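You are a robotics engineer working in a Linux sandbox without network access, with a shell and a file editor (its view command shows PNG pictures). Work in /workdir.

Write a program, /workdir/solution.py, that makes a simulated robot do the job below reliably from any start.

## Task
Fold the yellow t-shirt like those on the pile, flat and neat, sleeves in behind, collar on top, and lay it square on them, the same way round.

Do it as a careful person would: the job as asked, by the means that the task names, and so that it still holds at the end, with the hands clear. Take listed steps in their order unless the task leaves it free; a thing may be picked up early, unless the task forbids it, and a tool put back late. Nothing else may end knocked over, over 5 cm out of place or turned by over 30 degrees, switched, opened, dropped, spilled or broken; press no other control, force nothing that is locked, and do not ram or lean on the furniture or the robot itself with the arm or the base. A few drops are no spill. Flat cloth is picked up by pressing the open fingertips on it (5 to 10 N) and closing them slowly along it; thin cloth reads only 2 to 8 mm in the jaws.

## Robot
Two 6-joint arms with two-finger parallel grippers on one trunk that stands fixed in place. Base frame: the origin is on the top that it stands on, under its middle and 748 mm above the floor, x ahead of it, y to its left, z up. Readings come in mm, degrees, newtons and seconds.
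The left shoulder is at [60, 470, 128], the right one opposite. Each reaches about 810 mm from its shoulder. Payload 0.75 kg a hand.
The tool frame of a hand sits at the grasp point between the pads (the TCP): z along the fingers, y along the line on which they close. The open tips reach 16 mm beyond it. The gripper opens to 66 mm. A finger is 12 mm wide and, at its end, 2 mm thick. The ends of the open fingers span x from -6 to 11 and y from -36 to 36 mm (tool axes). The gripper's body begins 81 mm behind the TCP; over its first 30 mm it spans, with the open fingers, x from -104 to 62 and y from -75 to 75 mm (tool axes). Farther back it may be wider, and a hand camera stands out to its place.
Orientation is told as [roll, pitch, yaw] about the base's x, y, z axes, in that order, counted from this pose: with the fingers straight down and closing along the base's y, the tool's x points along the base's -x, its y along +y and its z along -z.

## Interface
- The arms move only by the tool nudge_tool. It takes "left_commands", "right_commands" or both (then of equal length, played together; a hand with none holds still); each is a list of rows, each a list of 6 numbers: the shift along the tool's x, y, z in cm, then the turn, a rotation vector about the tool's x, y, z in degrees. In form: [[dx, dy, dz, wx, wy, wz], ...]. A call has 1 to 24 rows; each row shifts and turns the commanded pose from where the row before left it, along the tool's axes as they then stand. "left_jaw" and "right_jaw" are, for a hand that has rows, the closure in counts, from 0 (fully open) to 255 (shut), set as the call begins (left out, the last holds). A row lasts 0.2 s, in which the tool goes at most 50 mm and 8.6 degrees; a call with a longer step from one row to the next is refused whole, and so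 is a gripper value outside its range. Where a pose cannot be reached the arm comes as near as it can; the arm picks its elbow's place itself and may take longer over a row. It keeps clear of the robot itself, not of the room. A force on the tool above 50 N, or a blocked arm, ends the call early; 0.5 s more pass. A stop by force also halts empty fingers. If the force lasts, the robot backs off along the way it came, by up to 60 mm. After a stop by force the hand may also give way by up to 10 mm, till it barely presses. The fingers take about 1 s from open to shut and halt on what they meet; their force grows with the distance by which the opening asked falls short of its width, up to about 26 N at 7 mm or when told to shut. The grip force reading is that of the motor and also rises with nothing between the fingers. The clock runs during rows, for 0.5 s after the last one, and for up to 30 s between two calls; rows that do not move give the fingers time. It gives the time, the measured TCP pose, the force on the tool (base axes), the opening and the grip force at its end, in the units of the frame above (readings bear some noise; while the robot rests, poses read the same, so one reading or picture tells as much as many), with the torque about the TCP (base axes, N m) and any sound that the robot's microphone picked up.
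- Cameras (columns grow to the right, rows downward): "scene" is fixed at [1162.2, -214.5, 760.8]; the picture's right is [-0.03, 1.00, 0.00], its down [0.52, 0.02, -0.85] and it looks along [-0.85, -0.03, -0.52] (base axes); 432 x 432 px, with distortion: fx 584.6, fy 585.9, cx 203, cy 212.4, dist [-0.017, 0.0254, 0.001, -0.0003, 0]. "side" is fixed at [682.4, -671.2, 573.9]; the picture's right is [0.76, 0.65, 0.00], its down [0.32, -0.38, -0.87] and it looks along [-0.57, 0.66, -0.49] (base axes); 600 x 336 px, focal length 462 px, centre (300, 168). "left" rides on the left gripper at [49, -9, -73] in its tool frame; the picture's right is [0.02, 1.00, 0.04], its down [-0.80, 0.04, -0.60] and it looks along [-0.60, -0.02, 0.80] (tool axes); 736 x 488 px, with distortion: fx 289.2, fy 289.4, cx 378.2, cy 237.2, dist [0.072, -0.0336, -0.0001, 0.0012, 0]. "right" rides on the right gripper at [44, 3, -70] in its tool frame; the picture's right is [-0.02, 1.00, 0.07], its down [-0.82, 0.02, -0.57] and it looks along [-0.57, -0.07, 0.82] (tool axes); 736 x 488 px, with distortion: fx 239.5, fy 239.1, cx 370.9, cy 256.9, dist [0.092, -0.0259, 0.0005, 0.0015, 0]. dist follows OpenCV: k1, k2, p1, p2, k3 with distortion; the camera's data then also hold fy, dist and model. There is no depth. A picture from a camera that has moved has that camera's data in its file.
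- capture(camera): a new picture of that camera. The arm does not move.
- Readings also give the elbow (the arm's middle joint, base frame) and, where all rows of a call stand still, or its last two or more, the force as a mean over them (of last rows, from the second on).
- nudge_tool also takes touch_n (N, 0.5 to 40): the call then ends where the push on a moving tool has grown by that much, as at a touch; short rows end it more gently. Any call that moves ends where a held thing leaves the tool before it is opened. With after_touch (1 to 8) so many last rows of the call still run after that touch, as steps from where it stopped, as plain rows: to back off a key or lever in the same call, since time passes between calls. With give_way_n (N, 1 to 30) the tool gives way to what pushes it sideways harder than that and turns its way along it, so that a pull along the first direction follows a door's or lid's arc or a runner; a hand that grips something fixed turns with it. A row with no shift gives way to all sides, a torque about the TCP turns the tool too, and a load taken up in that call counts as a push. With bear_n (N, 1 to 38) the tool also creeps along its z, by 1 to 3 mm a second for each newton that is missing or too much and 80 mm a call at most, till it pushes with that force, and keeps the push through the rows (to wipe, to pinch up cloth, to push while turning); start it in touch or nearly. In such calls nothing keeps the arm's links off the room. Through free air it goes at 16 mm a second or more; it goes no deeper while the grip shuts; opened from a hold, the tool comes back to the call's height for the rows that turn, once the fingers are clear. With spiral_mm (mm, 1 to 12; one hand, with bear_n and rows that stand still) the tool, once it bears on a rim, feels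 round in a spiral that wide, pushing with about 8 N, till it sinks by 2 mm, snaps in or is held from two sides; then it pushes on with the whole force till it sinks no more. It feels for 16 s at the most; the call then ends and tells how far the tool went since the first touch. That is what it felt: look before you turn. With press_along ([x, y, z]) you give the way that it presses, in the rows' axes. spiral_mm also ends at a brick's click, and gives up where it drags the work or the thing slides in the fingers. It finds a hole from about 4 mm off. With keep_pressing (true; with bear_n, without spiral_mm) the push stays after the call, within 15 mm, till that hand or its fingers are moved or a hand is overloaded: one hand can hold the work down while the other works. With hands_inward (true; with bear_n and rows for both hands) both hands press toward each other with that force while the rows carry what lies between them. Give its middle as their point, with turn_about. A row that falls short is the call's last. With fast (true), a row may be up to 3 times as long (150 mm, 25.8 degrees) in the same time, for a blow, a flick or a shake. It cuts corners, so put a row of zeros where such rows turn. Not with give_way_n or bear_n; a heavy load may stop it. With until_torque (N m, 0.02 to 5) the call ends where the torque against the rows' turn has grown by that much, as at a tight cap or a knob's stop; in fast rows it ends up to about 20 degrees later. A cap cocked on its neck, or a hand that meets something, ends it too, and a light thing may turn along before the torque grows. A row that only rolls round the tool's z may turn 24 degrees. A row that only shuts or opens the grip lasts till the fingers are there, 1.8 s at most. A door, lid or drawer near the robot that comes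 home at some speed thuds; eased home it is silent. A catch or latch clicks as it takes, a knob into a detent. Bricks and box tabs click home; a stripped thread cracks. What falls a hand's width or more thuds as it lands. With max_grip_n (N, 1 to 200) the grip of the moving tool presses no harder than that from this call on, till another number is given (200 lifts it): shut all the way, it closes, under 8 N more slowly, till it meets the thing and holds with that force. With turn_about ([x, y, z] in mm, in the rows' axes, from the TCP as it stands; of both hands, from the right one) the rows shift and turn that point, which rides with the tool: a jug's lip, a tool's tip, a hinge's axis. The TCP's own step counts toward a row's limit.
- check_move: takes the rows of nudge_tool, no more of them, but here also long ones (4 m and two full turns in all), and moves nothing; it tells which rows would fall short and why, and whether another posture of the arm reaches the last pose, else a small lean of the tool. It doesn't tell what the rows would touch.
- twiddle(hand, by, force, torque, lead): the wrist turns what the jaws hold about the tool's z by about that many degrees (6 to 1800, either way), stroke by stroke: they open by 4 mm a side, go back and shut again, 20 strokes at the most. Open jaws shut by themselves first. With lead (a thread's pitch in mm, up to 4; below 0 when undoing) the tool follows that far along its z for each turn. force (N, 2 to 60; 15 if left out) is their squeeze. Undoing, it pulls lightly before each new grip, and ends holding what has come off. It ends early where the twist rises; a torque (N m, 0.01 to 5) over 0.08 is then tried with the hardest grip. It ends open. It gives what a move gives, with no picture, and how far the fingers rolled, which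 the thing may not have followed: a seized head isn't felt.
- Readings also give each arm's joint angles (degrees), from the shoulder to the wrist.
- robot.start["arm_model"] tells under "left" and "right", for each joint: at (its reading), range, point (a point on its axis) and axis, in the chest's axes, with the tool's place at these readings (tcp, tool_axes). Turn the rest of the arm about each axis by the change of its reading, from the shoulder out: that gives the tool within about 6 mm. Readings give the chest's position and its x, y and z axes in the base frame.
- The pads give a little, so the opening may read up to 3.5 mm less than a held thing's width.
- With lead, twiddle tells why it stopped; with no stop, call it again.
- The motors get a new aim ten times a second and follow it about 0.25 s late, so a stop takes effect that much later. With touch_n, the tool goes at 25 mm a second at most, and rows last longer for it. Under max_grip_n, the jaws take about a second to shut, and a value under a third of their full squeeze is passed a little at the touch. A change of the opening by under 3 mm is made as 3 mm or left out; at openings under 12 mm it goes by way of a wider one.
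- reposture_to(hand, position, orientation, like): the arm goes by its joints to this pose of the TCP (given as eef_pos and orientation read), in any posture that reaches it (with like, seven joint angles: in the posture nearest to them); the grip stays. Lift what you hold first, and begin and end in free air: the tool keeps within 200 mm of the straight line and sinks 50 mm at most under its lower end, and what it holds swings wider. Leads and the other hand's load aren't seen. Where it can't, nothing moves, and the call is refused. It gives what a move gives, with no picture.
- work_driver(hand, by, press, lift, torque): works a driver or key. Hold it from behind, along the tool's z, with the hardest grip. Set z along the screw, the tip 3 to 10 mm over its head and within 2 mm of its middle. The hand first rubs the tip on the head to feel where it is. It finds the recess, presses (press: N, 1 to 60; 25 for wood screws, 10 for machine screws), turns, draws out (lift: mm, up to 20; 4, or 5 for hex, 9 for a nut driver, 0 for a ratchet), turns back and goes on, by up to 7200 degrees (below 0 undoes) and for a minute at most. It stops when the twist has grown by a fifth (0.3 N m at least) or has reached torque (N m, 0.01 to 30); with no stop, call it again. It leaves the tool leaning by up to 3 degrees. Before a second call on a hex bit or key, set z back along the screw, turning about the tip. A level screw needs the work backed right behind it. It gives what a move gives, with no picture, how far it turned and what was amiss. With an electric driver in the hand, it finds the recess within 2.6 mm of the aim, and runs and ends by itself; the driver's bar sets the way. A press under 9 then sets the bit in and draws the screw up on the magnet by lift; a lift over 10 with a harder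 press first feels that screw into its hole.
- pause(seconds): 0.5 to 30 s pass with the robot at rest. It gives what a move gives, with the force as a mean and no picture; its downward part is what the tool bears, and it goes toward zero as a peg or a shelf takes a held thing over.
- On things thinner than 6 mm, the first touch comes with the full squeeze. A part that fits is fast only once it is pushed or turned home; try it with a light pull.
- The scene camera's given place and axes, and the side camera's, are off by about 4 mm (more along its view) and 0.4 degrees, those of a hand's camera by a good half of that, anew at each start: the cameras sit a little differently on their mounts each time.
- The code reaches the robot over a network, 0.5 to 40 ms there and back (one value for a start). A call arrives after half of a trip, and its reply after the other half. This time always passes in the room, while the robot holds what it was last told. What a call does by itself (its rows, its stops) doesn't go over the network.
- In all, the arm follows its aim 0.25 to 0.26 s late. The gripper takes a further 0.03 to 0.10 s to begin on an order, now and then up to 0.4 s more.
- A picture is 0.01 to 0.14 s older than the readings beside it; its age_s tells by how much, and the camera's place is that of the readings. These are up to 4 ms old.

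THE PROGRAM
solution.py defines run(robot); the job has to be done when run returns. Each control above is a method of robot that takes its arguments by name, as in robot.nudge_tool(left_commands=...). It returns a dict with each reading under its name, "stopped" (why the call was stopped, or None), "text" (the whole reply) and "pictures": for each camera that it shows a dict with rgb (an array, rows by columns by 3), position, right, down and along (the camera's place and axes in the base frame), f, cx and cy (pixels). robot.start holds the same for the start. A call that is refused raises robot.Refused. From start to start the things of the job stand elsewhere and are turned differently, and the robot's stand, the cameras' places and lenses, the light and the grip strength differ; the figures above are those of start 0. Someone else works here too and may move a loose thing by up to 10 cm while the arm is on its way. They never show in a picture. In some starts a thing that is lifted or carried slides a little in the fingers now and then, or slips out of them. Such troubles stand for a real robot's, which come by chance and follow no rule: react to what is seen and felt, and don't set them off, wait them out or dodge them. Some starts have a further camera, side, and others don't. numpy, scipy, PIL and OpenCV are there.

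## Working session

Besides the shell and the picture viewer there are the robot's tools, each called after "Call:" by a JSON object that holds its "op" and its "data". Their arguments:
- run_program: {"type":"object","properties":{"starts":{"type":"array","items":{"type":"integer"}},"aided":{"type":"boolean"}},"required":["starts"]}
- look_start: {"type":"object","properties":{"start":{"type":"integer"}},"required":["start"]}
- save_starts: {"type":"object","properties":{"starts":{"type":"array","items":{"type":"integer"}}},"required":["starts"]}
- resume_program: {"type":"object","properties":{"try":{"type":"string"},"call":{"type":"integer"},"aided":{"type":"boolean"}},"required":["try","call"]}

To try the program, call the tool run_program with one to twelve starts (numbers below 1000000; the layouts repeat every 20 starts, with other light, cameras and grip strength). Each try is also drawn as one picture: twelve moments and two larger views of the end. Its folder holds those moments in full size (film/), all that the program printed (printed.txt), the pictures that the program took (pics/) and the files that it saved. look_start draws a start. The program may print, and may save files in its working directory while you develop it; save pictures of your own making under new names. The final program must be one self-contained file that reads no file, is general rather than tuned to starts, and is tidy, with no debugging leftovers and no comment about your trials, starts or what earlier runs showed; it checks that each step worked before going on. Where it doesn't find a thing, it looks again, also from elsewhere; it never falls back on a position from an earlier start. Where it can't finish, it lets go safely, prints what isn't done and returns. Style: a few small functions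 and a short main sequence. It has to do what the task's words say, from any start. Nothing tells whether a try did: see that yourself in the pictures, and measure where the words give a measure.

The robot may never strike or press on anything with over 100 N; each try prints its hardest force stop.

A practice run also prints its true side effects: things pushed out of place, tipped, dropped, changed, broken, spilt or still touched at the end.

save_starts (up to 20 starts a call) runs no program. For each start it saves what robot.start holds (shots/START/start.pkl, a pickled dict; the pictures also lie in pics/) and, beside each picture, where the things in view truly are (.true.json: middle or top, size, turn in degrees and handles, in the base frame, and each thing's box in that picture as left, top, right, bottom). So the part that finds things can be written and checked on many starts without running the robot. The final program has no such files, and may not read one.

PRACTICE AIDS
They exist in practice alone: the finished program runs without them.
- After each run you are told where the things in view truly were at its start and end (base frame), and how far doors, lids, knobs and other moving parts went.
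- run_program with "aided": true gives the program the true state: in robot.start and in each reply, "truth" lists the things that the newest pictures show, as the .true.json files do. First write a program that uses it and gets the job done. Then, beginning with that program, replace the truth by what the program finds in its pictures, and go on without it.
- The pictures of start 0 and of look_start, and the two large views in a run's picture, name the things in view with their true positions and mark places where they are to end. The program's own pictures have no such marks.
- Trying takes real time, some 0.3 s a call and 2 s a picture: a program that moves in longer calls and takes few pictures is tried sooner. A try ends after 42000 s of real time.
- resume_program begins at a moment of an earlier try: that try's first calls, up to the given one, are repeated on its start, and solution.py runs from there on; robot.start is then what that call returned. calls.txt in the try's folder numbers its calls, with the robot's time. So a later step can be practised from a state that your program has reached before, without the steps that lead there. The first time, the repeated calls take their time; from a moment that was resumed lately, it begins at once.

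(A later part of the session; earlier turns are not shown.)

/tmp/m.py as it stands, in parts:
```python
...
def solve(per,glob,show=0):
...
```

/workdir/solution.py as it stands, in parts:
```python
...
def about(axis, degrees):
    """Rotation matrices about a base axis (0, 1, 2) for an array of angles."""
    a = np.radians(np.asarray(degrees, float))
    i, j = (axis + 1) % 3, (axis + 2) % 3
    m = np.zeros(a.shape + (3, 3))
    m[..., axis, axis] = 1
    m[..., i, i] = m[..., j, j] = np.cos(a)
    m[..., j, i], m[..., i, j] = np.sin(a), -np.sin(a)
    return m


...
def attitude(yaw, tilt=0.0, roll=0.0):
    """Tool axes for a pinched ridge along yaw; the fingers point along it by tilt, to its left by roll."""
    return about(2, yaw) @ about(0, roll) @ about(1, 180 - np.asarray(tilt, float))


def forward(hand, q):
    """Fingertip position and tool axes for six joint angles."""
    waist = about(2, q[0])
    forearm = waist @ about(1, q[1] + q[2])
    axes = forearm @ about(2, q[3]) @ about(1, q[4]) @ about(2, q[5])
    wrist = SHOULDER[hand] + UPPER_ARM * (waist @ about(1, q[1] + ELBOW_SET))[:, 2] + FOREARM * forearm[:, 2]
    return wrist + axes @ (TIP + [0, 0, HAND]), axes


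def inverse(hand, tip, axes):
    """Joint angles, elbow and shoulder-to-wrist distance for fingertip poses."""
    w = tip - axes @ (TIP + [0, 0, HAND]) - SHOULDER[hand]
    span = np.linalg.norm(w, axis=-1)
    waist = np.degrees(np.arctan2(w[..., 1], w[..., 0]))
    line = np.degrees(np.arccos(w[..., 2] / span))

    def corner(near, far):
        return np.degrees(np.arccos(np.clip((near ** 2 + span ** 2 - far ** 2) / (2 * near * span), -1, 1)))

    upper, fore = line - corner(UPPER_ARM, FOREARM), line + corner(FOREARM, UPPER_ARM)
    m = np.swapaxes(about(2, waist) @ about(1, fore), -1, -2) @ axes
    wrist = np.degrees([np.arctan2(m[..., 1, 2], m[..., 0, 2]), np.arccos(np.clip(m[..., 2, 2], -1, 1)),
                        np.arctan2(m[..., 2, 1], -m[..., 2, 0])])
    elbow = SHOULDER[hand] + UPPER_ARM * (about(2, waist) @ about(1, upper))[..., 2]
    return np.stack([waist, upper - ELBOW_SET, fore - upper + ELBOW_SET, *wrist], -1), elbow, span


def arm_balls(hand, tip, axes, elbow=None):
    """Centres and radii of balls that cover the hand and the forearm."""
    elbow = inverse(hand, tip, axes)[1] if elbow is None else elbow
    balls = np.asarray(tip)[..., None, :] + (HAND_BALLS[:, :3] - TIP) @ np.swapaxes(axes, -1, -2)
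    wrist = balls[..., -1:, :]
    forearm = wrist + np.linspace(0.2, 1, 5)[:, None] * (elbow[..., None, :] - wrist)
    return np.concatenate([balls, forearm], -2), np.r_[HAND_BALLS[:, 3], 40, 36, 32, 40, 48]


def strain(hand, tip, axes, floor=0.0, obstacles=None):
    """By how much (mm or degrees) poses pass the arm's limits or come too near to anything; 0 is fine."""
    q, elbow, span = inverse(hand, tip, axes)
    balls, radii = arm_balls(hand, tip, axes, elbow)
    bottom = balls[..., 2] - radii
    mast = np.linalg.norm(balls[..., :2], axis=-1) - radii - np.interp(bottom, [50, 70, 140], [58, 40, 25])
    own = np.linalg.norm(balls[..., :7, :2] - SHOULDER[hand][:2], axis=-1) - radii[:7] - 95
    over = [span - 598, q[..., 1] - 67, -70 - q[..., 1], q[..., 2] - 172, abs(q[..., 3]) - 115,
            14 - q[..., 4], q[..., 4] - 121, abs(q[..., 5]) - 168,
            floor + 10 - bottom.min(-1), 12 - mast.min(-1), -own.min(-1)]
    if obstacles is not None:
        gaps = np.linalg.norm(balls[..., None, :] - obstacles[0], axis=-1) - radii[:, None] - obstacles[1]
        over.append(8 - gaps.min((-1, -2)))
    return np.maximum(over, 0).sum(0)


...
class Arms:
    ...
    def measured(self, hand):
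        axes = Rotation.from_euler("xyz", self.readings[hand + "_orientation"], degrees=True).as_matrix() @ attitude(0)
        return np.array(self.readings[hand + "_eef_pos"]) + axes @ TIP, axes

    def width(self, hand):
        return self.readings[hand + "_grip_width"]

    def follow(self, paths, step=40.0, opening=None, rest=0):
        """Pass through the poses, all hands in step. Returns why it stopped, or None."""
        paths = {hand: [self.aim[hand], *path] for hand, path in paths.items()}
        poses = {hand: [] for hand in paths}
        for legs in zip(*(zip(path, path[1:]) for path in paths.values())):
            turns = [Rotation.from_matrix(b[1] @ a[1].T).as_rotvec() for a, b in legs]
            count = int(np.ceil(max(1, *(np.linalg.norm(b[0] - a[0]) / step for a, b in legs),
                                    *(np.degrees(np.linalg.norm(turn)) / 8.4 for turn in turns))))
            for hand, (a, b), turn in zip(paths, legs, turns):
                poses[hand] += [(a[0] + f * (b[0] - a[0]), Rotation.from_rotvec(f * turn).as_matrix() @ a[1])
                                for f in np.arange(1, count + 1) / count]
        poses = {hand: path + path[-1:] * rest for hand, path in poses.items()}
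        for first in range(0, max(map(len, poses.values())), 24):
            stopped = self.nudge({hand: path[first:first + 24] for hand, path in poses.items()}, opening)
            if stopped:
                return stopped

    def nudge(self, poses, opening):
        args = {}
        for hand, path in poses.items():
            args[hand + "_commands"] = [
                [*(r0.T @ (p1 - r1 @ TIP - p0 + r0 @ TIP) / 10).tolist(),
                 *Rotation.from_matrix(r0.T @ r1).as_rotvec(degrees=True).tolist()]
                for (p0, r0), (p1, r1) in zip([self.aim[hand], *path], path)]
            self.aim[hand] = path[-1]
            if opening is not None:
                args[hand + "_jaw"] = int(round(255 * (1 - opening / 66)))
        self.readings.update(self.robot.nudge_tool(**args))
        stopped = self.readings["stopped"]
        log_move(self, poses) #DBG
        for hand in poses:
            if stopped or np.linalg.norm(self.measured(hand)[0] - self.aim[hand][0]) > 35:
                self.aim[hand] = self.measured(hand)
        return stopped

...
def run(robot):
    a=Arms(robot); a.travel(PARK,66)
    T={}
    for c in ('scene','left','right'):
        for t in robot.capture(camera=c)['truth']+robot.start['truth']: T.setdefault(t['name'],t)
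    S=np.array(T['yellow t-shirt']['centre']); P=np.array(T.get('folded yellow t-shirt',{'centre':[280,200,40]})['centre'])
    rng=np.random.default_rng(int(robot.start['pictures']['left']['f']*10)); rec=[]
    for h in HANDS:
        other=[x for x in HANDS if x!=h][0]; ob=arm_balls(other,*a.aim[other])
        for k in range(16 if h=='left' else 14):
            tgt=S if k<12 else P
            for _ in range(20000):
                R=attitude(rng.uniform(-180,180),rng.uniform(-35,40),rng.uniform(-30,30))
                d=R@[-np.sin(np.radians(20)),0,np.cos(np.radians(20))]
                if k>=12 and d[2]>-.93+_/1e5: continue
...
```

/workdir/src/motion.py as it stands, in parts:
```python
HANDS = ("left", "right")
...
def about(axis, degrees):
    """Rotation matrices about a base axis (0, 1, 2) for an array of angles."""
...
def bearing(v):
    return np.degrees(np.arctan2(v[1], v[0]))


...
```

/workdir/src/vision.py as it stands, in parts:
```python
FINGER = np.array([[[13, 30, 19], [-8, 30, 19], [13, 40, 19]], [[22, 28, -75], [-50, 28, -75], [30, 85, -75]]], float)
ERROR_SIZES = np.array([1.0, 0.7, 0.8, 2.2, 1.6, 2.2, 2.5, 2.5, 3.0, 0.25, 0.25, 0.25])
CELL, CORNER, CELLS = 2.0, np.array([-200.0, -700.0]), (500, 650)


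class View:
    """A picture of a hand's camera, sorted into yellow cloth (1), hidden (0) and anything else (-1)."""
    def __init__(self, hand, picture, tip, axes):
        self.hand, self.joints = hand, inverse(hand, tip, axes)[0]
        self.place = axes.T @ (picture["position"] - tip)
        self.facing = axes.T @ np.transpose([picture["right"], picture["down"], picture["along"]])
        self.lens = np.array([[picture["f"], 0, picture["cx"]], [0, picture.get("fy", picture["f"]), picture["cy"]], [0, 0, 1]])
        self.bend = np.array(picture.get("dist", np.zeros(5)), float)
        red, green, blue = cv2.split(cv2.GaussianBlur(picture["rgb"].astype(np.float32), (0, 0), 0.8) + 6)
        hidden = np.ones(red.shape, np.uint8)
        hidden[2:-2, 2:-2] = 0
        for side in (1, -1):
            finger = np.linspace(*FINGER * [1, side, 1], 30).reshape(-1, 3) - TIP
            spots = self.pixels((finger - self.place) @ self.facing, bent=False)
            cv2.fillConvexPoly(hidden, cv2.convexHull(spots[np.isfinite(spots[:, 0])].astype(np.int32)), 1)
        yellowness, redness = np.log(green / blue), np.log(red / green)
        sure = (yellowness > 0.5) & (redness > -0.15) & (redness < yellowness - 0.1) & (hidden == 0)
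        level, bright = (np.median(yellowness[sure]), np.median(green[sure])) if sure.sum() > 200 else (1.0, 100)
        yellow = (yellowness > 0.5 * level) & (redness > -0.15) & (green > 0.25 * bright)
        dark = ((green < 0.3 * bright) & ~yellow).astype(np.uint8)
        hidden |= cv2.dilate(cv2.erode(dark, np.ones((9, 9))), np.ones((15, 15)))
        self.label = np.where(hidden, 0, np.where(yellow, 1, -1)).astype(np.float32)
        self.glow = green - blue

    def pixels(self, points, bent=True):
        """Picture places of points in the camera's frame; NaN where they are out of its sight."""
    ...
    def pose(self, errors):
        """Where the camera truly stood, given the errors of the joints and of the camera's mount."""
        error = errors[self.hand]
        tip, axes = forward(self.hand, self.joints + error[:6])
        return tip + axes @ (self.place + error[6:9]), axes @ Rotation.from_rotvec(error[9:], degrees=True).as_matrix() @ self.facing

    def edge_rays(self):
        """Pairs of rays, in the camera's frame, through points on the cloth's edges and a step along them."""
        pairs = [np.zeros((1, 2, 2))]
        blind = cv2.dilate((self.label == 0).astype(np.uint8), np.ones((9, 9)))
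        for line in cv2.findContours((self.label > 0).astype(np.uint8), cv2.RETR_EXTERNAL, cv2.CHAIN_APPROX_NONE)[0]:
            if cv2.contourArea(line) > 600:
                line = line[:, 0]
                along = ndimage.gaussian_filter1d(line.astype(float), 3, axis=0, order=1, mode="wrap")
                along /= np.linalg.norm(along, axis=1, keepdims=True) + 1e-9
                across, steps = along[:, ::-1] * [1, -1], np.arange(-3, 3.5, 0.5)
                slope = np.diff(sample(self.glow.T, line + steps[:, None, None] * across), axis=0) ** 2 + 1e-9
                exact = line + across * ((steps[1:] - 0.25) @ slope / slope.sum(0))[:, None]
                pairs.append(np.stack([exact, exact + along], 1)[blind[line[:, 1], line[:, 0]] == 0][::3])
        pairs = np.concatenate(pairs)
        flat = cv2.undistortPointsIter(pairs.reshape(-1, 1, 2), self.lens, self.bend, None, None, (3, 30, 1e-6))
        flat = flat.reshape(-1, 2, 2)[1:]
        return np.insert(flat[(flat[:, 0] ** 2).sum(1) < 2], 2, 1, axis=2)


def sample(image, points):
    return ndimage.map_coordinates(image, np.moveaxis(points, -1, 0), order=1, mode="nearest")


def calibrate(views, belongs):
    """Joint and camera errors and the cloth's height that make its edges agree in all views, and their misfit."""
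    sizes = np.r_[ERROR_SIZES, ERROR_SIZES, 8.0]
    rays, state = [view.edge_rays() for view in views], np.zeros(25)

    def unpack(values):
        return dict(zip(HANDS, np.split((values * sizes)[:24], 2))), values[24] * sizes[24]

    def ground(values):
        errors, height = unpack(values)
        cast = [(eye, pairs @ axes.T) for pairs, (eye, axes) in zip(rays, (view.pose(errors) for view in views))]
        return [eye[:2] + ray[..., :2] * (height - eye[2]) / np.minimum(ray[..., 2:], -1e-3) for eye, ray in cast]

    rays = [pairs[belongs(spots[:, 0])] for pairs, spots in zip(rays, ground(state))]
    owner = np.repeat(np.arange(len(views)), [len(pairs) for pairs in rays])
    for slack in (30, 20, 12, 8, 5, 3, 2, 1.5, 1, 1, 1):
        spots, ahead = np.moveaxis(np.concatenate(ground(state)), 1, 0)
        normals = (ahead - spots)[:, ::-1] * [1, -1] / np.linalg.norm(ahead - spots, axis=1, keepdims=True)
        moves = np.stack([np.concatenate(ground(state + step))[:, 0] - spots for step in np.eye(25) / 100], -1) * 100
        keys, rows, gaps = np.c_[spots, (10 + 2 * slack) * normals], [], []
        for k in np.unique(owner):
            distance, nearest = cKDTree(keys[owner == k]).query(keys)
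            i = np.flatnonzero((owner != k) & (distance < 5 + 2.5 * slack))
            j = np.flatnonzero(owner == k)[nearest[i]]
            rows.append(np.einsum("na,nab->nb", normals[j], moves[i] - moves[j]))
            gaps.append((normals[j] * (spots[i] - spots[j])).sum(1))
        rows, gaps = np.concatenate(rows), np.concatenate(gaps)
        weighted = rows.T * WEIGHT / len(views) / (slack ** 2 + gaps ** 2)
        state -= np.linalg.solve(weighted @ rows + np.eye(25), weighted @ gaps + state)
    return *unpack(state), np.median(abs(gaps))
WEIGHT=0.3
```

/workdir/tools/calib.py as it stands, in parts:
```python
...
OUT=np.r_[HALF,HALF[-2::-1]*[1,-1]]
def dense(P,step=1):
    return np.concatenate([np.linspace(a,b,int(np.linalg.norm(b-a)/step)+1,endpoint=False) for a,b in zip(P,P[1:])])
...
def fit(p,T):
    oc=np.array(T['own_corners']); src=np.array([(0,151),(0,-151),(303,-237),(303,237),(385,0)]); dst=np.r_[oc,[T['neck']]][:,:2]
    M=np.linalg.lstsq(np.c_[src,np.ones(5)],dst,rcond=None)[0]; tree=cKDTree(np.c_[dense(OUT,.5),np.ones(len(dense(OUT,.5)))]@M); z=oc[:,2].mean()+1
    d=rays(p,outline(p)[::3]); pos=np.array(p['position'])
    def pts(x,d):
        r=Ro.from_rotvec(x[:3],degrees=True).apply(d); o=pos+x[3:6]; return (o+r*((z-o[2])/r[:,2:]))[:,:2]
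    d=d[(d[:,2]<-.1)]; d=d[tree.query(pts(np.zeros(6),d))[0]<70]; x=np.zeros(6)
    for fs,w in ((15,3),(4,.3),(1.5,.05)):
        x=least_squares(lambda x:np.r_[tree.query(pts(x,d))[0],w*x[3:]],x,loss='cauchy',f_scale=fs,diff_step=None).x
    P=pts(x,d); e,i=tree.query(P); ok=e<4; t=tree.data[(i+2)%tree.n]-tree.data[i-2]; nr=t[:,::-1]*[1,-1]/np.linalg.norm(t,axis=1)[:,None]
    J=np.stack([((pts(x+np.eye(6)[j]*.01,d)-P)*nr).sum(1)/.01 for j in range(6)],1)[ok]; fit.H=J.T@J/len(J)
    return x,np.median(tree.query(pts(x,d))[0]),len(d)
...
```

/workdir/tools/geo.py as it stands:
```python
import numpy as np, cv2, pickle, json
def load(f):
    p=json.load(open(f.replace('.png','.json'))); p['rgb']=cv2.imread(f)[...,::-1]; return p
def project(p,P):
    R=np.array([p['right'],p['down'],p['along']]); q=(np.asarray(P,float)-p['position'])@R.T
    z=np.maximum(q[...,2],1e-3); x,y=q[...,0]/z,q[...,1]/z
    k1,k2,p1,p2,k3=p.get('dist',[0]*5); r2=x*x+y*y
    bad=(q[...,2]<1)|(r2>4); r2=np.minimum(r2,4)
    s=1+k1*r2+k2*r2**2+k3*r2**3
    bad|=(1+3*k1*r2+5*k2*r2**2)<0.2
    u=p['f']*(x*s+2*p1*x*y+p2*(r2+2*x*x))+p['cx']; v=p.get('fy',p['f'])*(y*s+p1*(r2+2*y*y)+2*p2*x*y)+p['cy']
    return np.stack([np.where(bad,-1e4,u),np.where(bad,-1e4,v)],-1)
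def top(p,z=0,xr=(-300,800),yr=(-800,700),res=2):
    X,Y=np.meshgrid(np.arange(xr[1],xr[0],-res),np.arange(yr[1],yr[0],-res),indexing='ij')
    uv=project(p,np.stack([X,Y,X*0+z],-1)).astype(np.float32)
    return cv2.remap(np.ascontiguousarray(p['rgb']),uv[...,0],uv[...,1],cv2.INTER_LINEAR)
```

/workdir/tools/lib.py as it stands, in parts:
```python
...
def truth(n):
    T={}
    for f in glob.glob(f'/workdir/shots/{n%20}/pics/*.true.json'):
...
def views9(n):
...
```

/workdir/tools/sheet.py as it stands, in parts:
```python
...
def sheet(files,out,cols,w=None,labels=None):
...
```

View /workdir/view/a.png

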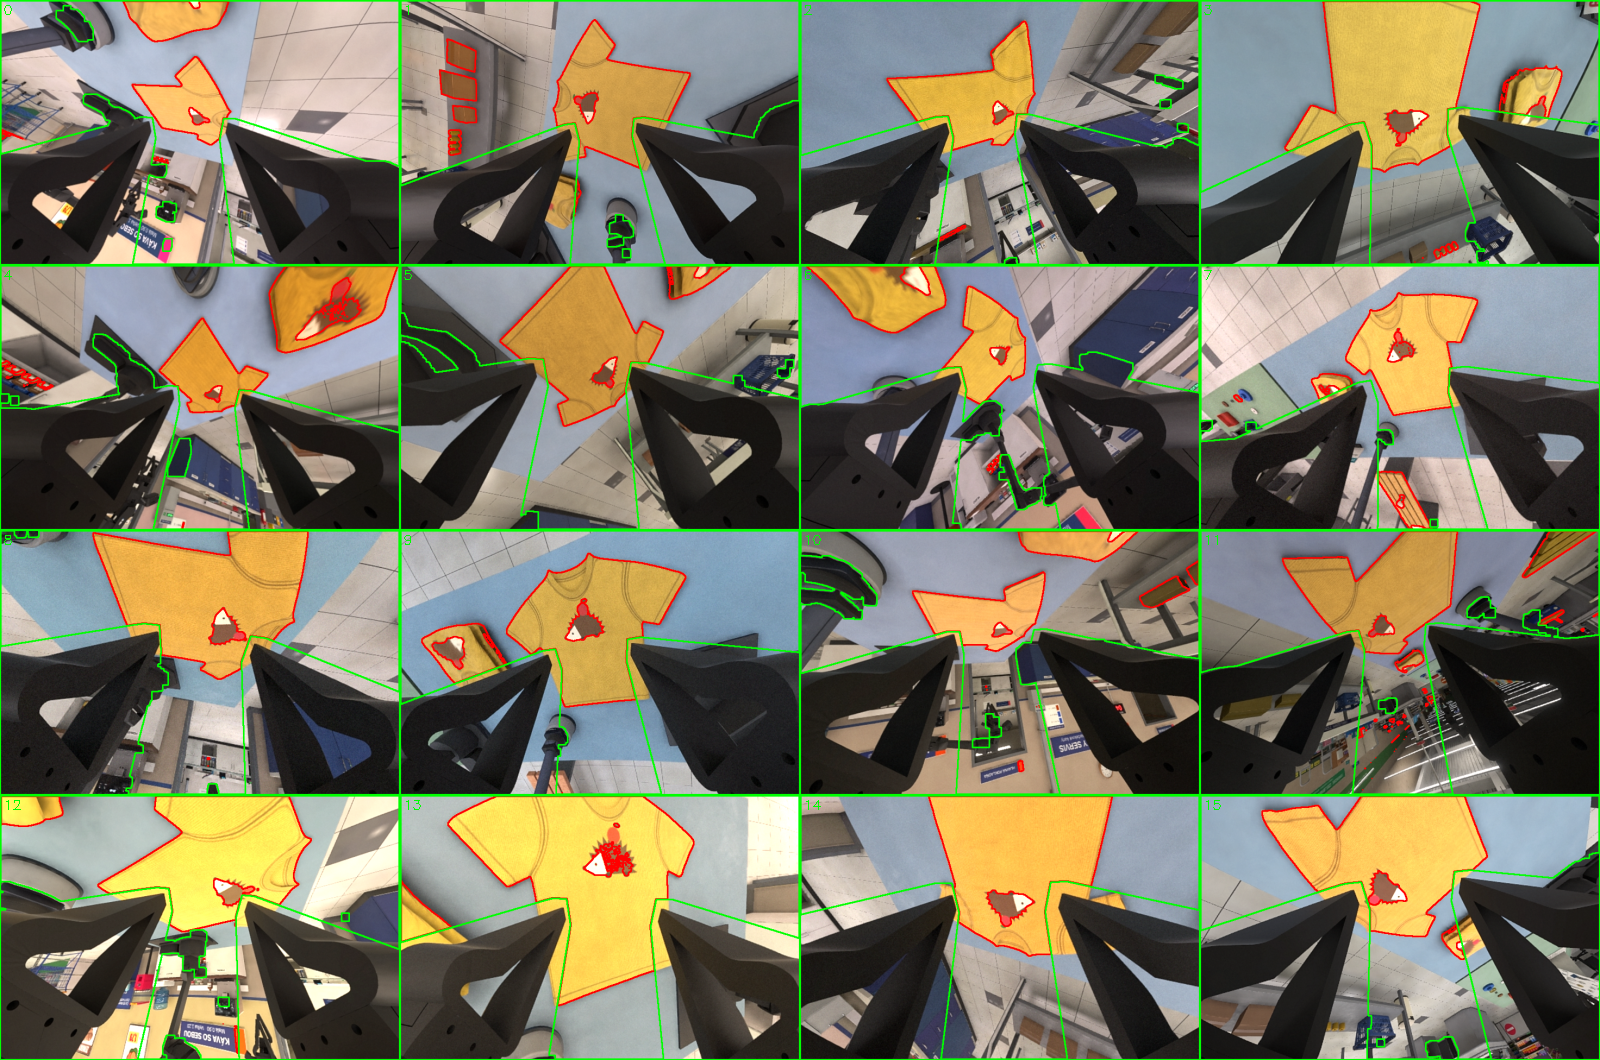

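```bash
cd /workdir && python3 - <<'E'
s=open('src/vision.py').read()
s=s.replace("[[22, 28, -75], [-50, 28, -75], [30, 85, -75]]","[[22, 30, -75], [-18, 30, -75], [30, 85, -75]]")
s=s.replace("""        level, bright = (np.median(yellowness[sure]), np.median(green[sure])) if sure.sum() > 200 else (1.0, 100)
        yellow = (yellowness > 0.5 * level) & (redness > -0.15) & (green > 0.25 * bright)
""","""        level, tint, bright = np.median([yellowness[sure], redness[sure], green[sure]], 1) if sure.any() else (1, 0.3, 100)
        yellow = (yellowness - 1.5 * np.maximum(redness - tint, 0) > 0.5 * level) & (redness > -0.15) & (green > 0.25 * bright)
""")
open('src/vision.py','w').write(s)
E
cat > /tmp/b.py <<'E'
exec(open('tools/lib.py').read())
from calib import OUT,dense
rng=np.random.default_rng(0); acc=[]; A,S=np.meshgrid(np.arange(430,-30,-.5),np.arange(270,-270,-.5),indexing='ij'); piles=[]
for n in (21,23,24,26,29,34,37,39):
    V=views9(n); T,P=truth(n)
    oc=np.array(T['own_corners']); o=oc[:2,:2].mean(0); ang=bearing(np.array(T['neck'][:2])-o); R2=about(2,ang)[:2,:2]; tree=cKDTree(dense(OUT,.5)@R2.T+o)
    for sub in (9,4,4,4):
        W=[v for h in HANDS for v in rng.permutation([v for v in V if v.hand==h and v.k<12])[:sub]]
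        t=time.time(); E,z,mis=calibrate(W,lambda p:tree.query(p)[0]<50)
        pts=[]
        for v in W:
            eye,ax=v.pose(E); r=v.edge_rays()[:,0]@ax.T; pts.append(eye[:2]+r[:,:2]*(z-eye[2])/r[:,2:])
        pts=np.concatenate(pts); pts=pts[tree.query(pts)[0]<25]; c=pts.mean(0)
        x=least_squares(lambda x:tree.query((pts-c)@about(2,x[2])[:2,:2]/(1+x[3]/100)+c-x[:2])[0],np.zeros(4)+.1,loss='cauchy',f_scale=3).x
        print(n,sub,'dxy,ang,scale',x,'dz %.1f mis %.2f t %.1f'%(z-oc[0,2],mis,time.time()-t),E['left'][:6],E['right'][:6])
        if sub==9:
            def warp(v,P):
                eye,ax=v.pose(E); uv=np.nan_to_num(v.pixels((P-eye)@ax),nan=-9).astype(np.float32)
                return np.where(cv2.remap(v.label,uv,None,0)[...,None]!=0,cv2.remap(np.ascontiguousarray(v.rgb),uv,None,2),np.float32('nan'))
            if n==26: acc=np.nanmean([warp(v,np.dstack([np.dstack([A,S])@R2.T+o,A*0+z])) for v in W if v.hand=='right'],0)
            if n in(24,26,34):
                a,s=np.meshgrid(np.arange(130,-130,-1.),np.arange(130,-130,-1.),indexing='ij')
                for v in V:
                    if v.k>=12: im=np.nan_to_num(warp(v,np.dstack([np.dstack([a,s])@about(2,P['yaw']+90)[:2,:2].T+P['centre'][:2],a*0+P['centre'][2]+5])))[...,::-1].astype(np.uint8).copy(); cv2.rectangle(im,(40,30),(220,230),(0,0,255)); piles.append(im)
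im=np.nan_to_num(acc)[...,::-1].astype(np.uint8).copy(); cv2.polylines(im,[(np.c_[270-OUT[:,1],430-OUT[:,0]]*2).astype(np.int32)],True,(0,0,255)); sheet(piles,'view/b.png',3,230); b=cv2.imread('view/b.png'); cv2.imwrite('view/a.png',np.hstack([im,b[:920]]))
E
python3 /tmp/b.py 2>&1 | grep -v -i warn
```

```text
  if n==26: acc=np.nanmean([warp(v,np.dstack([np.dstack([A,S])@R2.T+o,A*0+z])) for v in W if v.hand=='right'],0)
21 9 dxy,ang,scale [-1.6  3.2  0.1 -0.6] dz 2.2 mis 0.48 t 0.8 [-0.2  0.6 -0.5  2.8  2.2 -2.4] [-0.8 -0.5  0.1  3.8 -0.7  3.7]
21 4 dxy,ang,scale [1.  1.9 0.1 0.7] dz -0.2 mis 0.39 t 0.3 [-0.3  0.3 -0.2  3.2  1.8 -2.5] [-1.2  0.1 -0.2  3.8 -0.7  3.3]
21 4 dxy,ang,scale [-2.6  4.2  0.2 -1.3] dz 2.5 mis 0.36 t 0.3 [-0.2  0.6 -0.4  2.7  2.2 -2.5] [-0.6 -0.7  0.4  3.8 -0.9  3.7]
21 4 dxy,ang,scale [ 0.2  2.3 -0.2 -0.8] dz 1.2 mis 0.56 t 0.3 [-0.1  0.2  0.   2.8  1.8 -2. ] [-1.1 -0.4  0.2  3.8 -0.9  3.7]
23 9 dxy,ang,scale [ 0.6  1.8  0.4 -1.2] dz -2.0 mis 0.84 t 0.9 [-0.2  0.4  0.1  2.4  0.5 -0.4] [ 1.1  0.3  0.2 -1.3 -2.7  0.2]
23 4 dxy,ang,scale [ 0.6 -0.5  0.2 -0.8] dz -0.2 mis 0.45 t 0.3 [-0.3  0.   0.3  2.3  0.3 -0.4] [ 0.9  0.1  0.4 -1.4 -2.7  0.1]
23 4 dxy,ang,scale [-4.1  0.9 -0.6 -2.3] dz -2.4 mis 0.75 t 0.3 [-0.6  0.3  0.3  2.2  0.5 -0.1] [ 1.   1.7 -0.5 -1.1 -2.4  1.2]
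23 4 dxy,ang,scale [ 2.7  0.1  0.2 -0.8] dz -3.8 mis 0.70 t 0.4 [-0.   0.9 -0.6  2.2  0.7 -0. ] [ 0.7  0.   0.7 -1.4 -3.  -0. ]
24 9 dxy,ang,scale [-3.5 -1.  -0.5 -1.5] dz -0.1 mis 0.72 t 0.8 [ 0.  -0.   0.1 -1.3 -1.   0.3] [-1.3  0.2 -0.   1.8  1.5  0.4]
24 4 dxy,ang,scale [-5.1 -0.6 -0.4 -1.7] dz 1.1 mis 0.54 t 0.3 [-0.1  0.2 -0.1 -1.3 -1.   0.2] [-1.1  0.   0.1  1.8  1.6  0.6]
24 4 dxy,ang,scale [-4.4 -0.6 -0.4 -0.8] dz -2.1 mis 0.67 t 0.3 [-0.  -0.4  0.8 -1.4 -1.4  0.3] [-1.1  0.1  0.9  1.7  0.6  0.6]
24 4 dxy,ang,scale [-4.9  0.5 -0.4 -1.5] dz 1.2 mis 0.51 t 0.3 [-0.1 -0.1  0.1 -1.3 -0.9  0.3] [-1.1 -0.2  0.1  1.9  1.5  0.6]
26 9 dxy,ang,scale [-1.  -0.7 -0.4 -0.5] dz 0.3 mis 0.68 t 0.9 [-1.5  0.1  0.1  3.1 -2.4 -0. ] [-0.3 -0.1 -0.3  0.4  0.6 -1.6]
26 4 dxy,ang,scale [ 0.1 -2.8 -0.5 -0.4] dz -1.8 mis 0.52 t 0.3 [-1.2  1.1 -0.9  2.7 -2.2  0.1] [-0.8  0.3 -0.3  0.5  0.5 -1.9]
26 4 dxy,ang,scale [ 0.7 -1.7 -0.6 -0.8] dz -1.0 mis 0.54 t 0.3 [-1.3  0.1  0.3  3.  -2.6  0.3] [-0.5  0.1 -0.2  0.4  0.4 -1.9]
26 4 dxy,ang,scale [-4.8  0.5 -0.4 -0.7] dz 3.5 mis 0.58 t 0.3 [-1.9 -0.4  0.7  3.3 -2.6 -0.3] [ 0.  -0.3 -0.5  0.6  1.  -1.3]
29 9 dxy,ang,scale [-6.7 -0.4 -0.  -0.6] dz -1.2 mis 0.92 t 0.9 [-0.   0.3 -0.1  0.1  1.2 -2.7] [ 0.3 -0.1  0.5 -1.6  0.8  0.6]
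29 4 dxy,ang,scale [-6.3 -0.6  0.3 -0.5] dz -0.1 mis 0.78 t 0.3 [-0.1  0.6 -0.3  0.1  1.1 -3. ] [ 0.4  0.1  0.2 -1.7  1.1  0.3]
29 4 dxy,ang,scale [-5.8 -1.   0.  -0.3] dz -1.2 mis 0.77 t 0.3 [-0.4  0.4 -0.3  0.2  1.1 -2.9] [ 0.3 -0.2  1.  -1.7  0.5  1. ]
29 4 dxy,ang,scale [-6.2 -1.3 -0.3 -0.6] dz -1.4 mis 1.04 t 0.4 [-0.3  0.4  0.1  0.2  0.8 -2.6] [-0.   0.5  0.5 -1.5  0.6  0.7]
34 9 dxy,ang,scale [-4.4  1.9 -0.2 -0.5] dz -1.4 mis 0.78 t 0.9 [-0.7  0.1  0.4  2.2  0.  -1.4] [-1.1  0.2 -0.2  2.8  1.1  4. ]
34 4 dxy,ang,scale [-3.4  1.7 -0.2 -0.2] dz -1.1 mis 0.80 t 0.3 [-0.5  0.8 -0.1  1.8 -0.1 -1.2] [-1.2  0.4 -0.5  2.8  1.2  4.2]
34 4 dxy,ang,scale [-6.4  1.9  0.2 -0.1] dz -1.9 mis 0.65 t 0.3 [-0.9  0.6  0.   2.2  0.1 -1.9] [-1.  -0.1  0.4  2.9  0.7  3.9]
34 4 dxy,ang,scale [ 1.1  3.6  0.4 -0.6] dz -0.8 mis 0.54 t 0.3 [-0.2  0.3  0.1  2.2  0.1 -1.3] [-1.2  0.3 -0.6  2.4  1.   3.4]
37 9 dxy,ang,scale [-2.1  2.6 -0.2 -0.7] dz 0.5 mis 0.92 t 0.9 [-0.7  0.6  0.   3.4  0.2  3.3] [-0.4 -0.  -0.1  1.6 -0.3  2.1]
37 4 dxy,ang,scale [-0.3  3.5 -0.5 -1.1] dz -0.7 mis 0.54 t 0.3 [-0.5  0.8 -0.1  3.4  0.3  3.7] [-0.5  0.3 -0.3  1.6 -0.5  2.4]
37 4 dxy,ang,scale [-3.5  4.  -0.1 -1.3] dz -0.0 mis 0.61 t 0.3 [-0.8  0.9 -0.1  3.5  0.2  3. ] [ 0.   0.2 -0.4  1.6 -0.1  2.3]
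37 4 dxy,ang,scale [-4.4  3.  -0.4 -1.1] dz 0.2 mis 0.58 t 0.3 [-0.9  0.9 -0.3  3.4  0.5  3.4] [-0.2  0.1 -0.   1.7 -0.3  2.6]
39 9 dxy,ang,scale [-3.4  4.7  0.  -1.2] dz 1.0 mis 0.72 t 0.8 [-0.3  0.5 -0.5  0.5 -0.1  2.4] [-0.9 -0.4  0.5  2.9 -0.8 -1.1]
39 4 dxy,ang,scale [-2.7  5.5  0.1 -0.4] dz -2.4 mis 0.64 t 0.3 [-0.3  0.1  0.   0.6 -0.6  2.4] [-0.9 -0.5  0.6  2.9 -1.1 -1.3]
39 4 dxy,ang,scale [-2.7  6.   0.3 -1.1] dz 0.1 mis 0.43 t 0.3 [-0.3 -0.1 -0.   0.6 -0.3  2.2] [-0.7 -0.4  0.4  2.8 -0.8 -1.1]
39 4 dxy,ang,scale [-7.2  2.1 -0.2 -1.8] dz 0.9 mis 0.48 t 0.3 [-0.6  0.3 -0.4  0.4 -0.1  2.5] [-0.8 -0.6  0.8  2.9 -0.8 -0.8]
```

View /workdir/view/a.png

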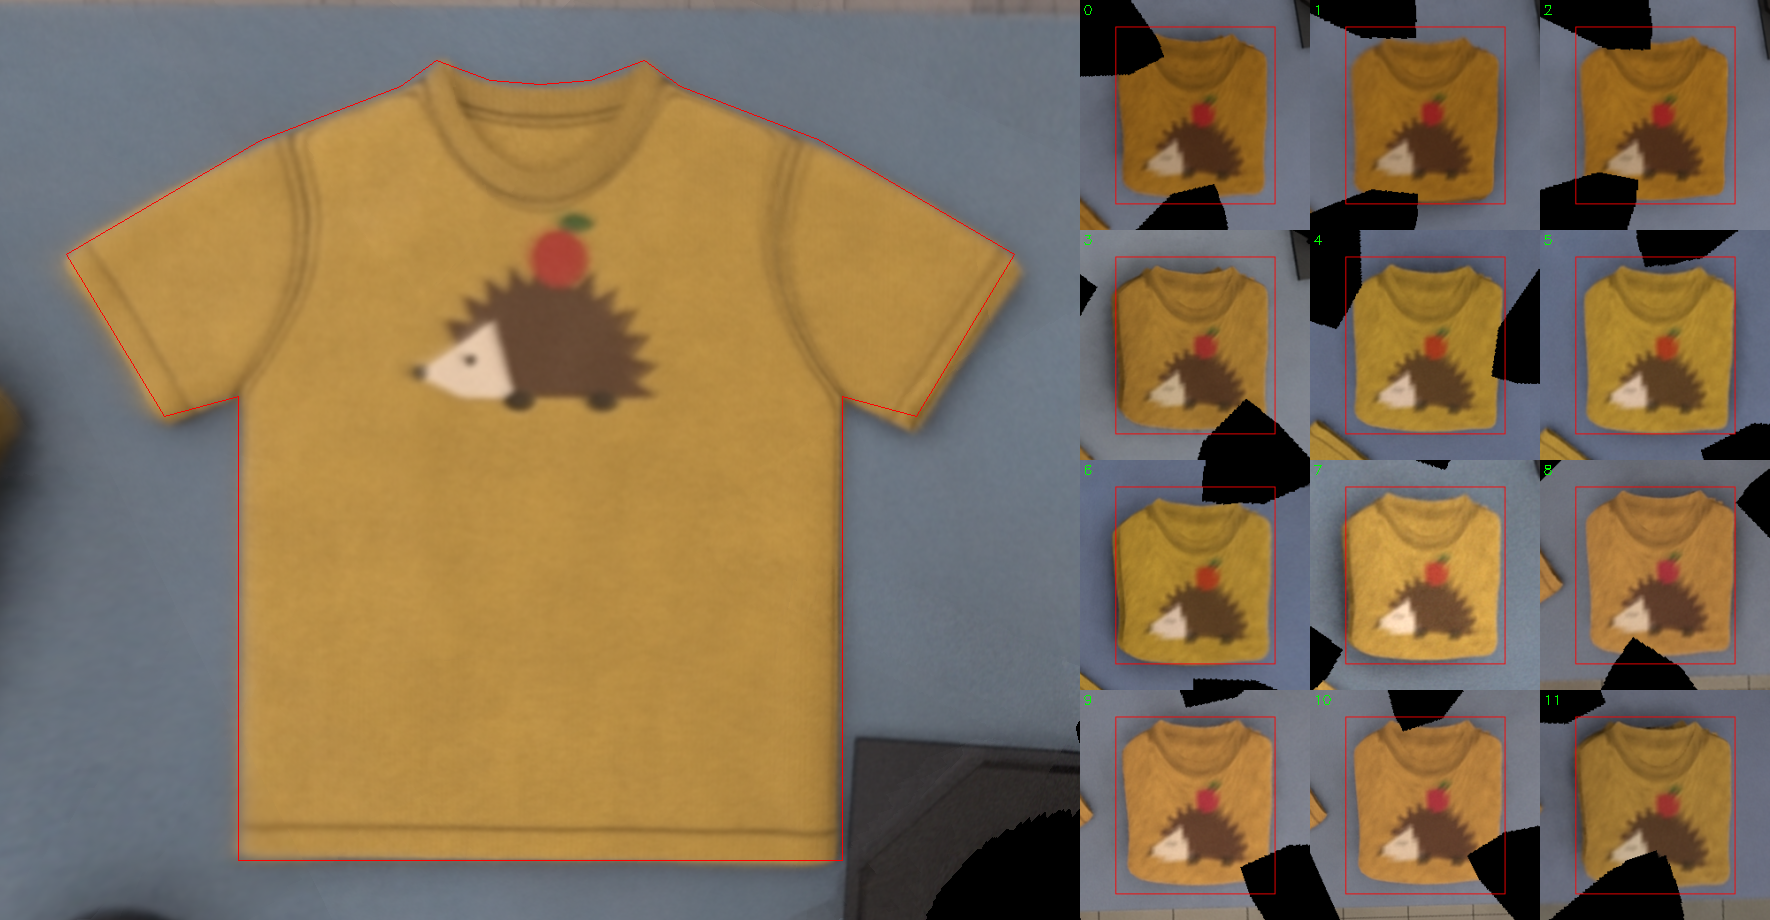

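```bash
cd /workdir && cp -r src src_old && cat > src/head.py <<'E'
"""Fold a t-shirt with two arms and lay it on the pile of folded ones.

The shirt stays face up. Both hands pinch it on a fold line and lay it down so that the part beyond
the line ends up underneath: one side, then the other, then the lower half, which is done on the pile.
Places on the table are complex numbers (x + iy, mm); in the shirt's own frame the real part runs from
the middle of the hem to the collar and the imaginary part to the left.
"""
from typing import NamedTuple

import cv2
import numpy as np
from scipy import ndimage
from scipy.spatial import ConvexHull, cKDTree
from scipy.spatial.transform import Rotation

E
cat > src/motion.py <<'E'
# ---------------------------------------------------------------- geometry and arms

HANDS = ("left", "right")
SHOULDER = {"left": np.array([60.0, 470.0, 128.0]), "right": np.array([60.0, -470.0, 128.0])}
UPPER_ARM, FOREARM, HAND, ELBOW_SET = 305.9, 300.0, 199.7, 11.3
TIP = np.array([2.5, 0.0, 16.0])
HAND_BALLS = np.array([[0, 0, -55, 25], [45, 0, -85, 22], [-78, 0, -102, 40], [0, 52, -100, 32],
                       [0, -52, -100, 32], [0, 0, -145, 42], [0, 0, -200, 42]], float)
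LEANS = (np.arange(-45, 46, 15.0), np.arange(-45, 76, 7.5), np.arange(-75, 76, 7.5))


class Setback(Exception):
    """A step did not work."""


class Frame(NamedTuple):
    origin: complex
    angle: float

    def at(self, local):
        return self.origin + spin(self.angle) * local

    def local(self, spot):
        return (spot - self.origin) / spin(self.angle)


def spin(degrees):
    return np.exp(1j * np.radians(degrees))


def wrap(degrees):
    return (degrees + 180) % 360 - 180


def xyz(spot, z=0.0):
    return np.stack(np.broadcast_arrays(np.real(spot), np.imag(spot), z), -1)


def combinations(*ranges):
    return [axis.ravel() for axis in np.meshgrid(*ranges, indexing="ij")]


def about(axis, degrees):
    """Rotation matrices about a base axis (0, 1, 2) for an array of angles."""
    a = np.radians(np.asarray(degrees, float))
    i, j = (axis + 1) % 3, (axis + 2) % 3
    m = np.zeros(a.shape + (3, 3))
    m[..., axis, axis] = 1
    m[..., i, i] = m[..., j, j] = np.cos(a)
    m[..., j, i], m[..., i, j] = np.sin(a), -np.sin(a)
    return m


def attitude(yaw, tilt=0.0, roll=0.0):
    """Tool axes for a pinched ridge along yaw; the fingers point along it by tilt, to its left by roll."""
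    return about(2, yaw) @ about(0, roll) @ about(1, 180 - np.asarray(tilt, float))


def forward(hand, q):
    """Fingertip position and tool axes for six joint angles."""
    waist = about(2, q[0])
    forearm = waist @ about(1, q[1] + q[2])
    axes = forearm @ about(2, q[3]) @ about(1, q[4]) @ about(2, q[5])
    wrist = SHOULDER[hand] + UPPER_ARM * (waist @ about(1, q[1] + ELBOW_SET))[:, 2] + FOREARM * forearm[:, 2]
    return wrist + axes @ (TIP + [0, 0, HAND]), axes


def inverse(hand, tip, axes):
    """Joint angles, elbow and shoulder-to-wrist distance for fingertip poses."""
    w = tip - axes @ (TIP + [0, 0, HAND]) - SHOULDER[hand]
    span = np.linalg.norm(w, axis=-1)
    waist = np.degrees(np.arctan2(w[..., 1], w[..., 0]))
    line = np.degrees(np.arccos(w[..., 2] / span))

    def corner(near, far):
        return np.degrees(np.arccos(np.clip((near ** 2 + span ** 2 - far ** 2) / (2 * near * span), -1, 1)))

    upper, fore = line - corner(UPPER_ARM, FOREARM), line + corner(FOREARM, UPPER_ARM)
    m = np.swapaxes(about(2, waist) @ about(1, fore), -1, -2) @ axes
    wrist = np.degrees([np.arctan2(m[..., 1, 2], m[..., 0, 2]), np.arccos(np.clip(m[..., 2, 2], -1, 1)),
                        np.arctan2(m[..., 2, 1], -m[..., 2, 0])])
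    elbow = SHOULDER[hand] + UPPER_ARM * (about(2, waist) @ about(1, upper))[..., 2]
    return np.stack([waist, upper - ELBOW_SET, fore - upper + ELBOW_SET, *wrist], -1), elbow, span


def arm_balls(hand, tip, axes, elbow=None):
    """Centres and radii of balls that cover the hand and the forearm."""
    elbow = inverse(hand, tip, axes)[1] if elbow is None else elbow
    balls = np.asarray(tip)[..., None, :] + (HAND_BALLS[:, :3] - TIP) @ np.swapaxes(axes, -1, -2)
    wrist = balls[..., -1:, :]
    forearm = wrist + np.linspace(0.2, 1, 5)[:, None] * (elbow[..., None, :] - wrist)
    return np.concatenate([balls, forearm], -2), np.r_[HAND_BALLS[:, 3], 40, 36, 32, 40, 48]


def strain(hand, tip, axes, floor, other=None):
    """By how much (mm or degrees) poses pass the arm's limits or come too near to anything; 0 is fine."""
    q, elbow, span = inverse(hand, tip, axes)
    balls, radii = arm_balls(hand, tip, axes, elbow)
    spots, bottom = balls[..., 0] + 1j * balls[..., 1], balls[..., 2] - radii
    mast = abs(spots) - radii - np.interp(bottom, [50, 70, 140], [58, 40, 25])
    own_base = abs(spots[..., :7] - complex(*SHOULDER[hand][:2])) - radii[:7] - 95
    over = [span - 598, q[..., 1] - 67, -70 - q[..., 1], q[..., 2] - 172, abs(q[..., 3]) - 115,
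            14 - q[..., 4], q[..., 4] - 119, abs(q[..., 5]) - 165,
            (floor(spots) + 10 - bottom).max(-1), 8 - mast.min(-1), -own_base.min(-1)]
    if other is not None:
        gaps = np.linalg.norm(balls[..., None, :] - other[0], axis=-1) - radii[:, None] - other[1]
        over.append(8 - gaps.min((-1, -2)))
    return np.maximum(over, 0).sum(0)


def lean_along(hand, tips, yaws, wishes, weights, floor, others):
    """Tool axes along a path: the smoothest (twist, tilt, roll) that keep near the wishes and within reach."""
    grid = np.stack(np.meshgrid(*LEANS, indexing="ij"), -1)
    turned = attitude(*np.moveaxis(grid, -1, 0))
    totals = []
    for tip, yaw, wish, weight, other in zip(tips, yaws, wishes, weights, others):
        cost = ((grid - wish) ** 2 * weight).sum(-1) + 3000 * strain(hand, tip, about(2, yaw) @ turned, floor, other)
        if totals:
            before = totals[-1]
            for axis, values in enumerate(LEANS):
                jump = 4 * (values[:, None] - values) ** 2
                before = np.moveaxis((np.moveaxis(before, axis, -1)[..., None, :] + jump).min(-1), -1, axis)
            cost += before
        totals.append(cost)
    grid, leans = grid.reshape(-1, 3), []
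    for total in totals[::-1]:
        jump = 4 * ((grid - leans[-1]) ** 2).sum(-1) if leans else 0
        leans.append(grid[np.argmin(total.ravel() + jump)])
    twist, tilt, roll = np.transpose(leans[::-1])
    dbg(hand, 'leans', [tuple(int(x) for x in l) for l in leans[::4][::-1]], 'strain', strain(hand, tips, attitude(yaws + twist, tilt, roll), floor).max().round()) #DBG
    return attitude(yaws + twist, tilt, roll)


PARKED = {"left": (np.array([330.0, 430.0, 280.0]), attitude(0)), "right": (np.array([330.0, -520.0, 280.0]), attitude(0))}


class Arms:
    """Both arms, moved by absolute fingertip poses that are corrected for the joints' errors."""

    def __init__(self, robot, floor):
        self.robot, self.floor = robot, floor
        self.errors = {hand: np.zeros(12) for hand in HANDS}
        self.readings = dict(robot.pause(seconds=0.5))
        self.sent = {hand: self.reading(hand) for hand in HANDS}

    def reading(self, hand):
        axes = Rotation.from_euler("xyz", self.readings[hand + "_orientation"], degrees=True).as_matrix() @ attitude(0)
        return np.array(self.readings[hand + "_eef_pos"]) + axes @ TIP, axes

    def shifted(self, hand, pose, sign):
        return forward(hand, inverse(hand, *pose)[0] + sign * self.errors[hand][:6])

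    def aim(self, hand, rise=0.0):
        tip, axes = self.shifted(hand, self.sent[hand], 1)
        return tip + [0, 0, rise], axes

    def follow(self, paths, step=45.0, opening=None):
        """Pass through the poses, all hands in step."""
        paths = {hand: [self.sent[hand], *(self.shifted(hand, pose, -1) for pose in path)] for hand, path in paths.items()}
        poses = {hand: [] for hand in paths}
        for legs in zip(*(zip(path, path[1:]) for path in paths.values())):
            turns = [Rotation.from_matrix(b[1] @ a[1].T).as_rotvec() for a, b in legs]
            count = int(np.ceil(max(1, *(np.linalg.norm(b[0] - a[0]) / step for a, b in legs),
                                    *(np.degrees(np.linalg.norm(turn)) / 8.4 for turn in turns))))
            for hand, (a, b), turn in zip(paths, legs, turns):
                poses[hand] += [(a[0] + f * (b[0] - a[0]), Rotation.from_rotvec(f * turn).as_matrix() @ a[1])
                                for f in np.arange(1, count + 1) / count]
        for first in range(0, max(map(len, poses.values())), 24):
            self.nudge({hand: path[first:first + 24] for hand, path in poses.items()}, opening)

    def nudge(self, poses, opening):
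        args = {}
        for hand, path in poses.items():
            args[hand + "_commands"] = [
                [*(r0.T @ (p1 - r1 @ TIP - p0 + r0 @ TIP) / 10).tolist(),
                 *Rotation.from_matrix(r0.T @ r1).as_rotvec(degrees=True).tolist()]
                for (p0, r0), (p1, r1) in zip([self.sent[hand], *path], path)]
            if opening is not None:
                args[hand + "_jaw"] = int(round(255 * (1 - opening / 66)))
        self.readings.update(self.robot.nudge_tool(**args))
        self.sent.update({hand: path[-1] for hand, path in poses.items()})
        log_move(self, poses) #DBG
        astray = any(np.linalg.norm(self.reading(hand)[0] - self.sent[hand][0]) > 55 for hand in poses)
        if self.readings["stopped"] or astray:
            self.sent.update({hand: self.reading(hand) for hand in poses})
            raise Setback(self.readings["stopped"] or "an arm did not get where it was sent")

    def swing(self, hand, poses, count):
        """Poses on the way from the present one through the given ones, straight in the joints."""
        joints = [inverse(hand, *pose)[0] for pose in [self.aim(hand), *poses]]
        return [forward(hand, q) for a, b in zip(joints, joints[1:]) for q in np.linspace(a, b, count + 1)[1:]]

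    def raised(self, hand, pose):
        """The pose, lifted clear of what lies on the table as far as the arm allows."""
        tips = pose[0] + np.linspace(0, 1, 8)[:, None] * [0, 0, max(0, 150 - pose[0][2])]
        return tips[np.argmin(30 * strain(hand, tips, pose[1], self.floor) - tips[:, 2])], pose[1]

    def travel(self, goals):
        """Move the empty, open hands to their goals; a hand with none is parked."""
        goals, options = {**PARKED, **goals}, []
        for detour in (0, 1):
            paths = {hand: [self.raised(hand, self.aim(hand)), *[PARKED[hand]] * detour, self.raised(hand, goal)]
                     for hand, goal in goals.items()}
            paths = {hand: [*self.swing(hand, path, 6)[5:], goals[hand]] for hand, path in paths.items()}
            risk = max(strain("left", *left, self.floor, arm_balls("right", *right)) + strain("right", *right, self.floor)
                       for left, right in zip(paths["left"], paths["right"]))
            options.append((risk + 5 * detour, detour, paths))
        dbg('travel', [round(o[0]) for o in options]) if options[0][0] > 0 else 0 #DBG
        self.follow(min(options)[2], opening=66)


E
python3 - <<'E'
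s=open('/workdir/src/vision.py').read()
s="# ---------------------------------------------------------------- seeing\n\n"+s
s=s.replace("WEIGHT=0.3\n","\n\n").replace("WEIGHT","0.3").replace("CELL, CORNER, CELLS = 2.0, np.array([-200.0, -700.0]), (500, 650)\n","CELL, CORNER, CELLS = 2.0, -150 - 700j, (500, 650)\nEYE, GAZE = np.array([47.0, 0.0, -72.0]), np.array([-0.29, 0.0, 0.957])\n")
s=s.replace("belongs(spots[:, 0])","belongs(spots[:, 0] @ [1, 1j])")
open('/workdir/src/vision.py','w').write(s)
E
cat > src/shapes.py <<'E'
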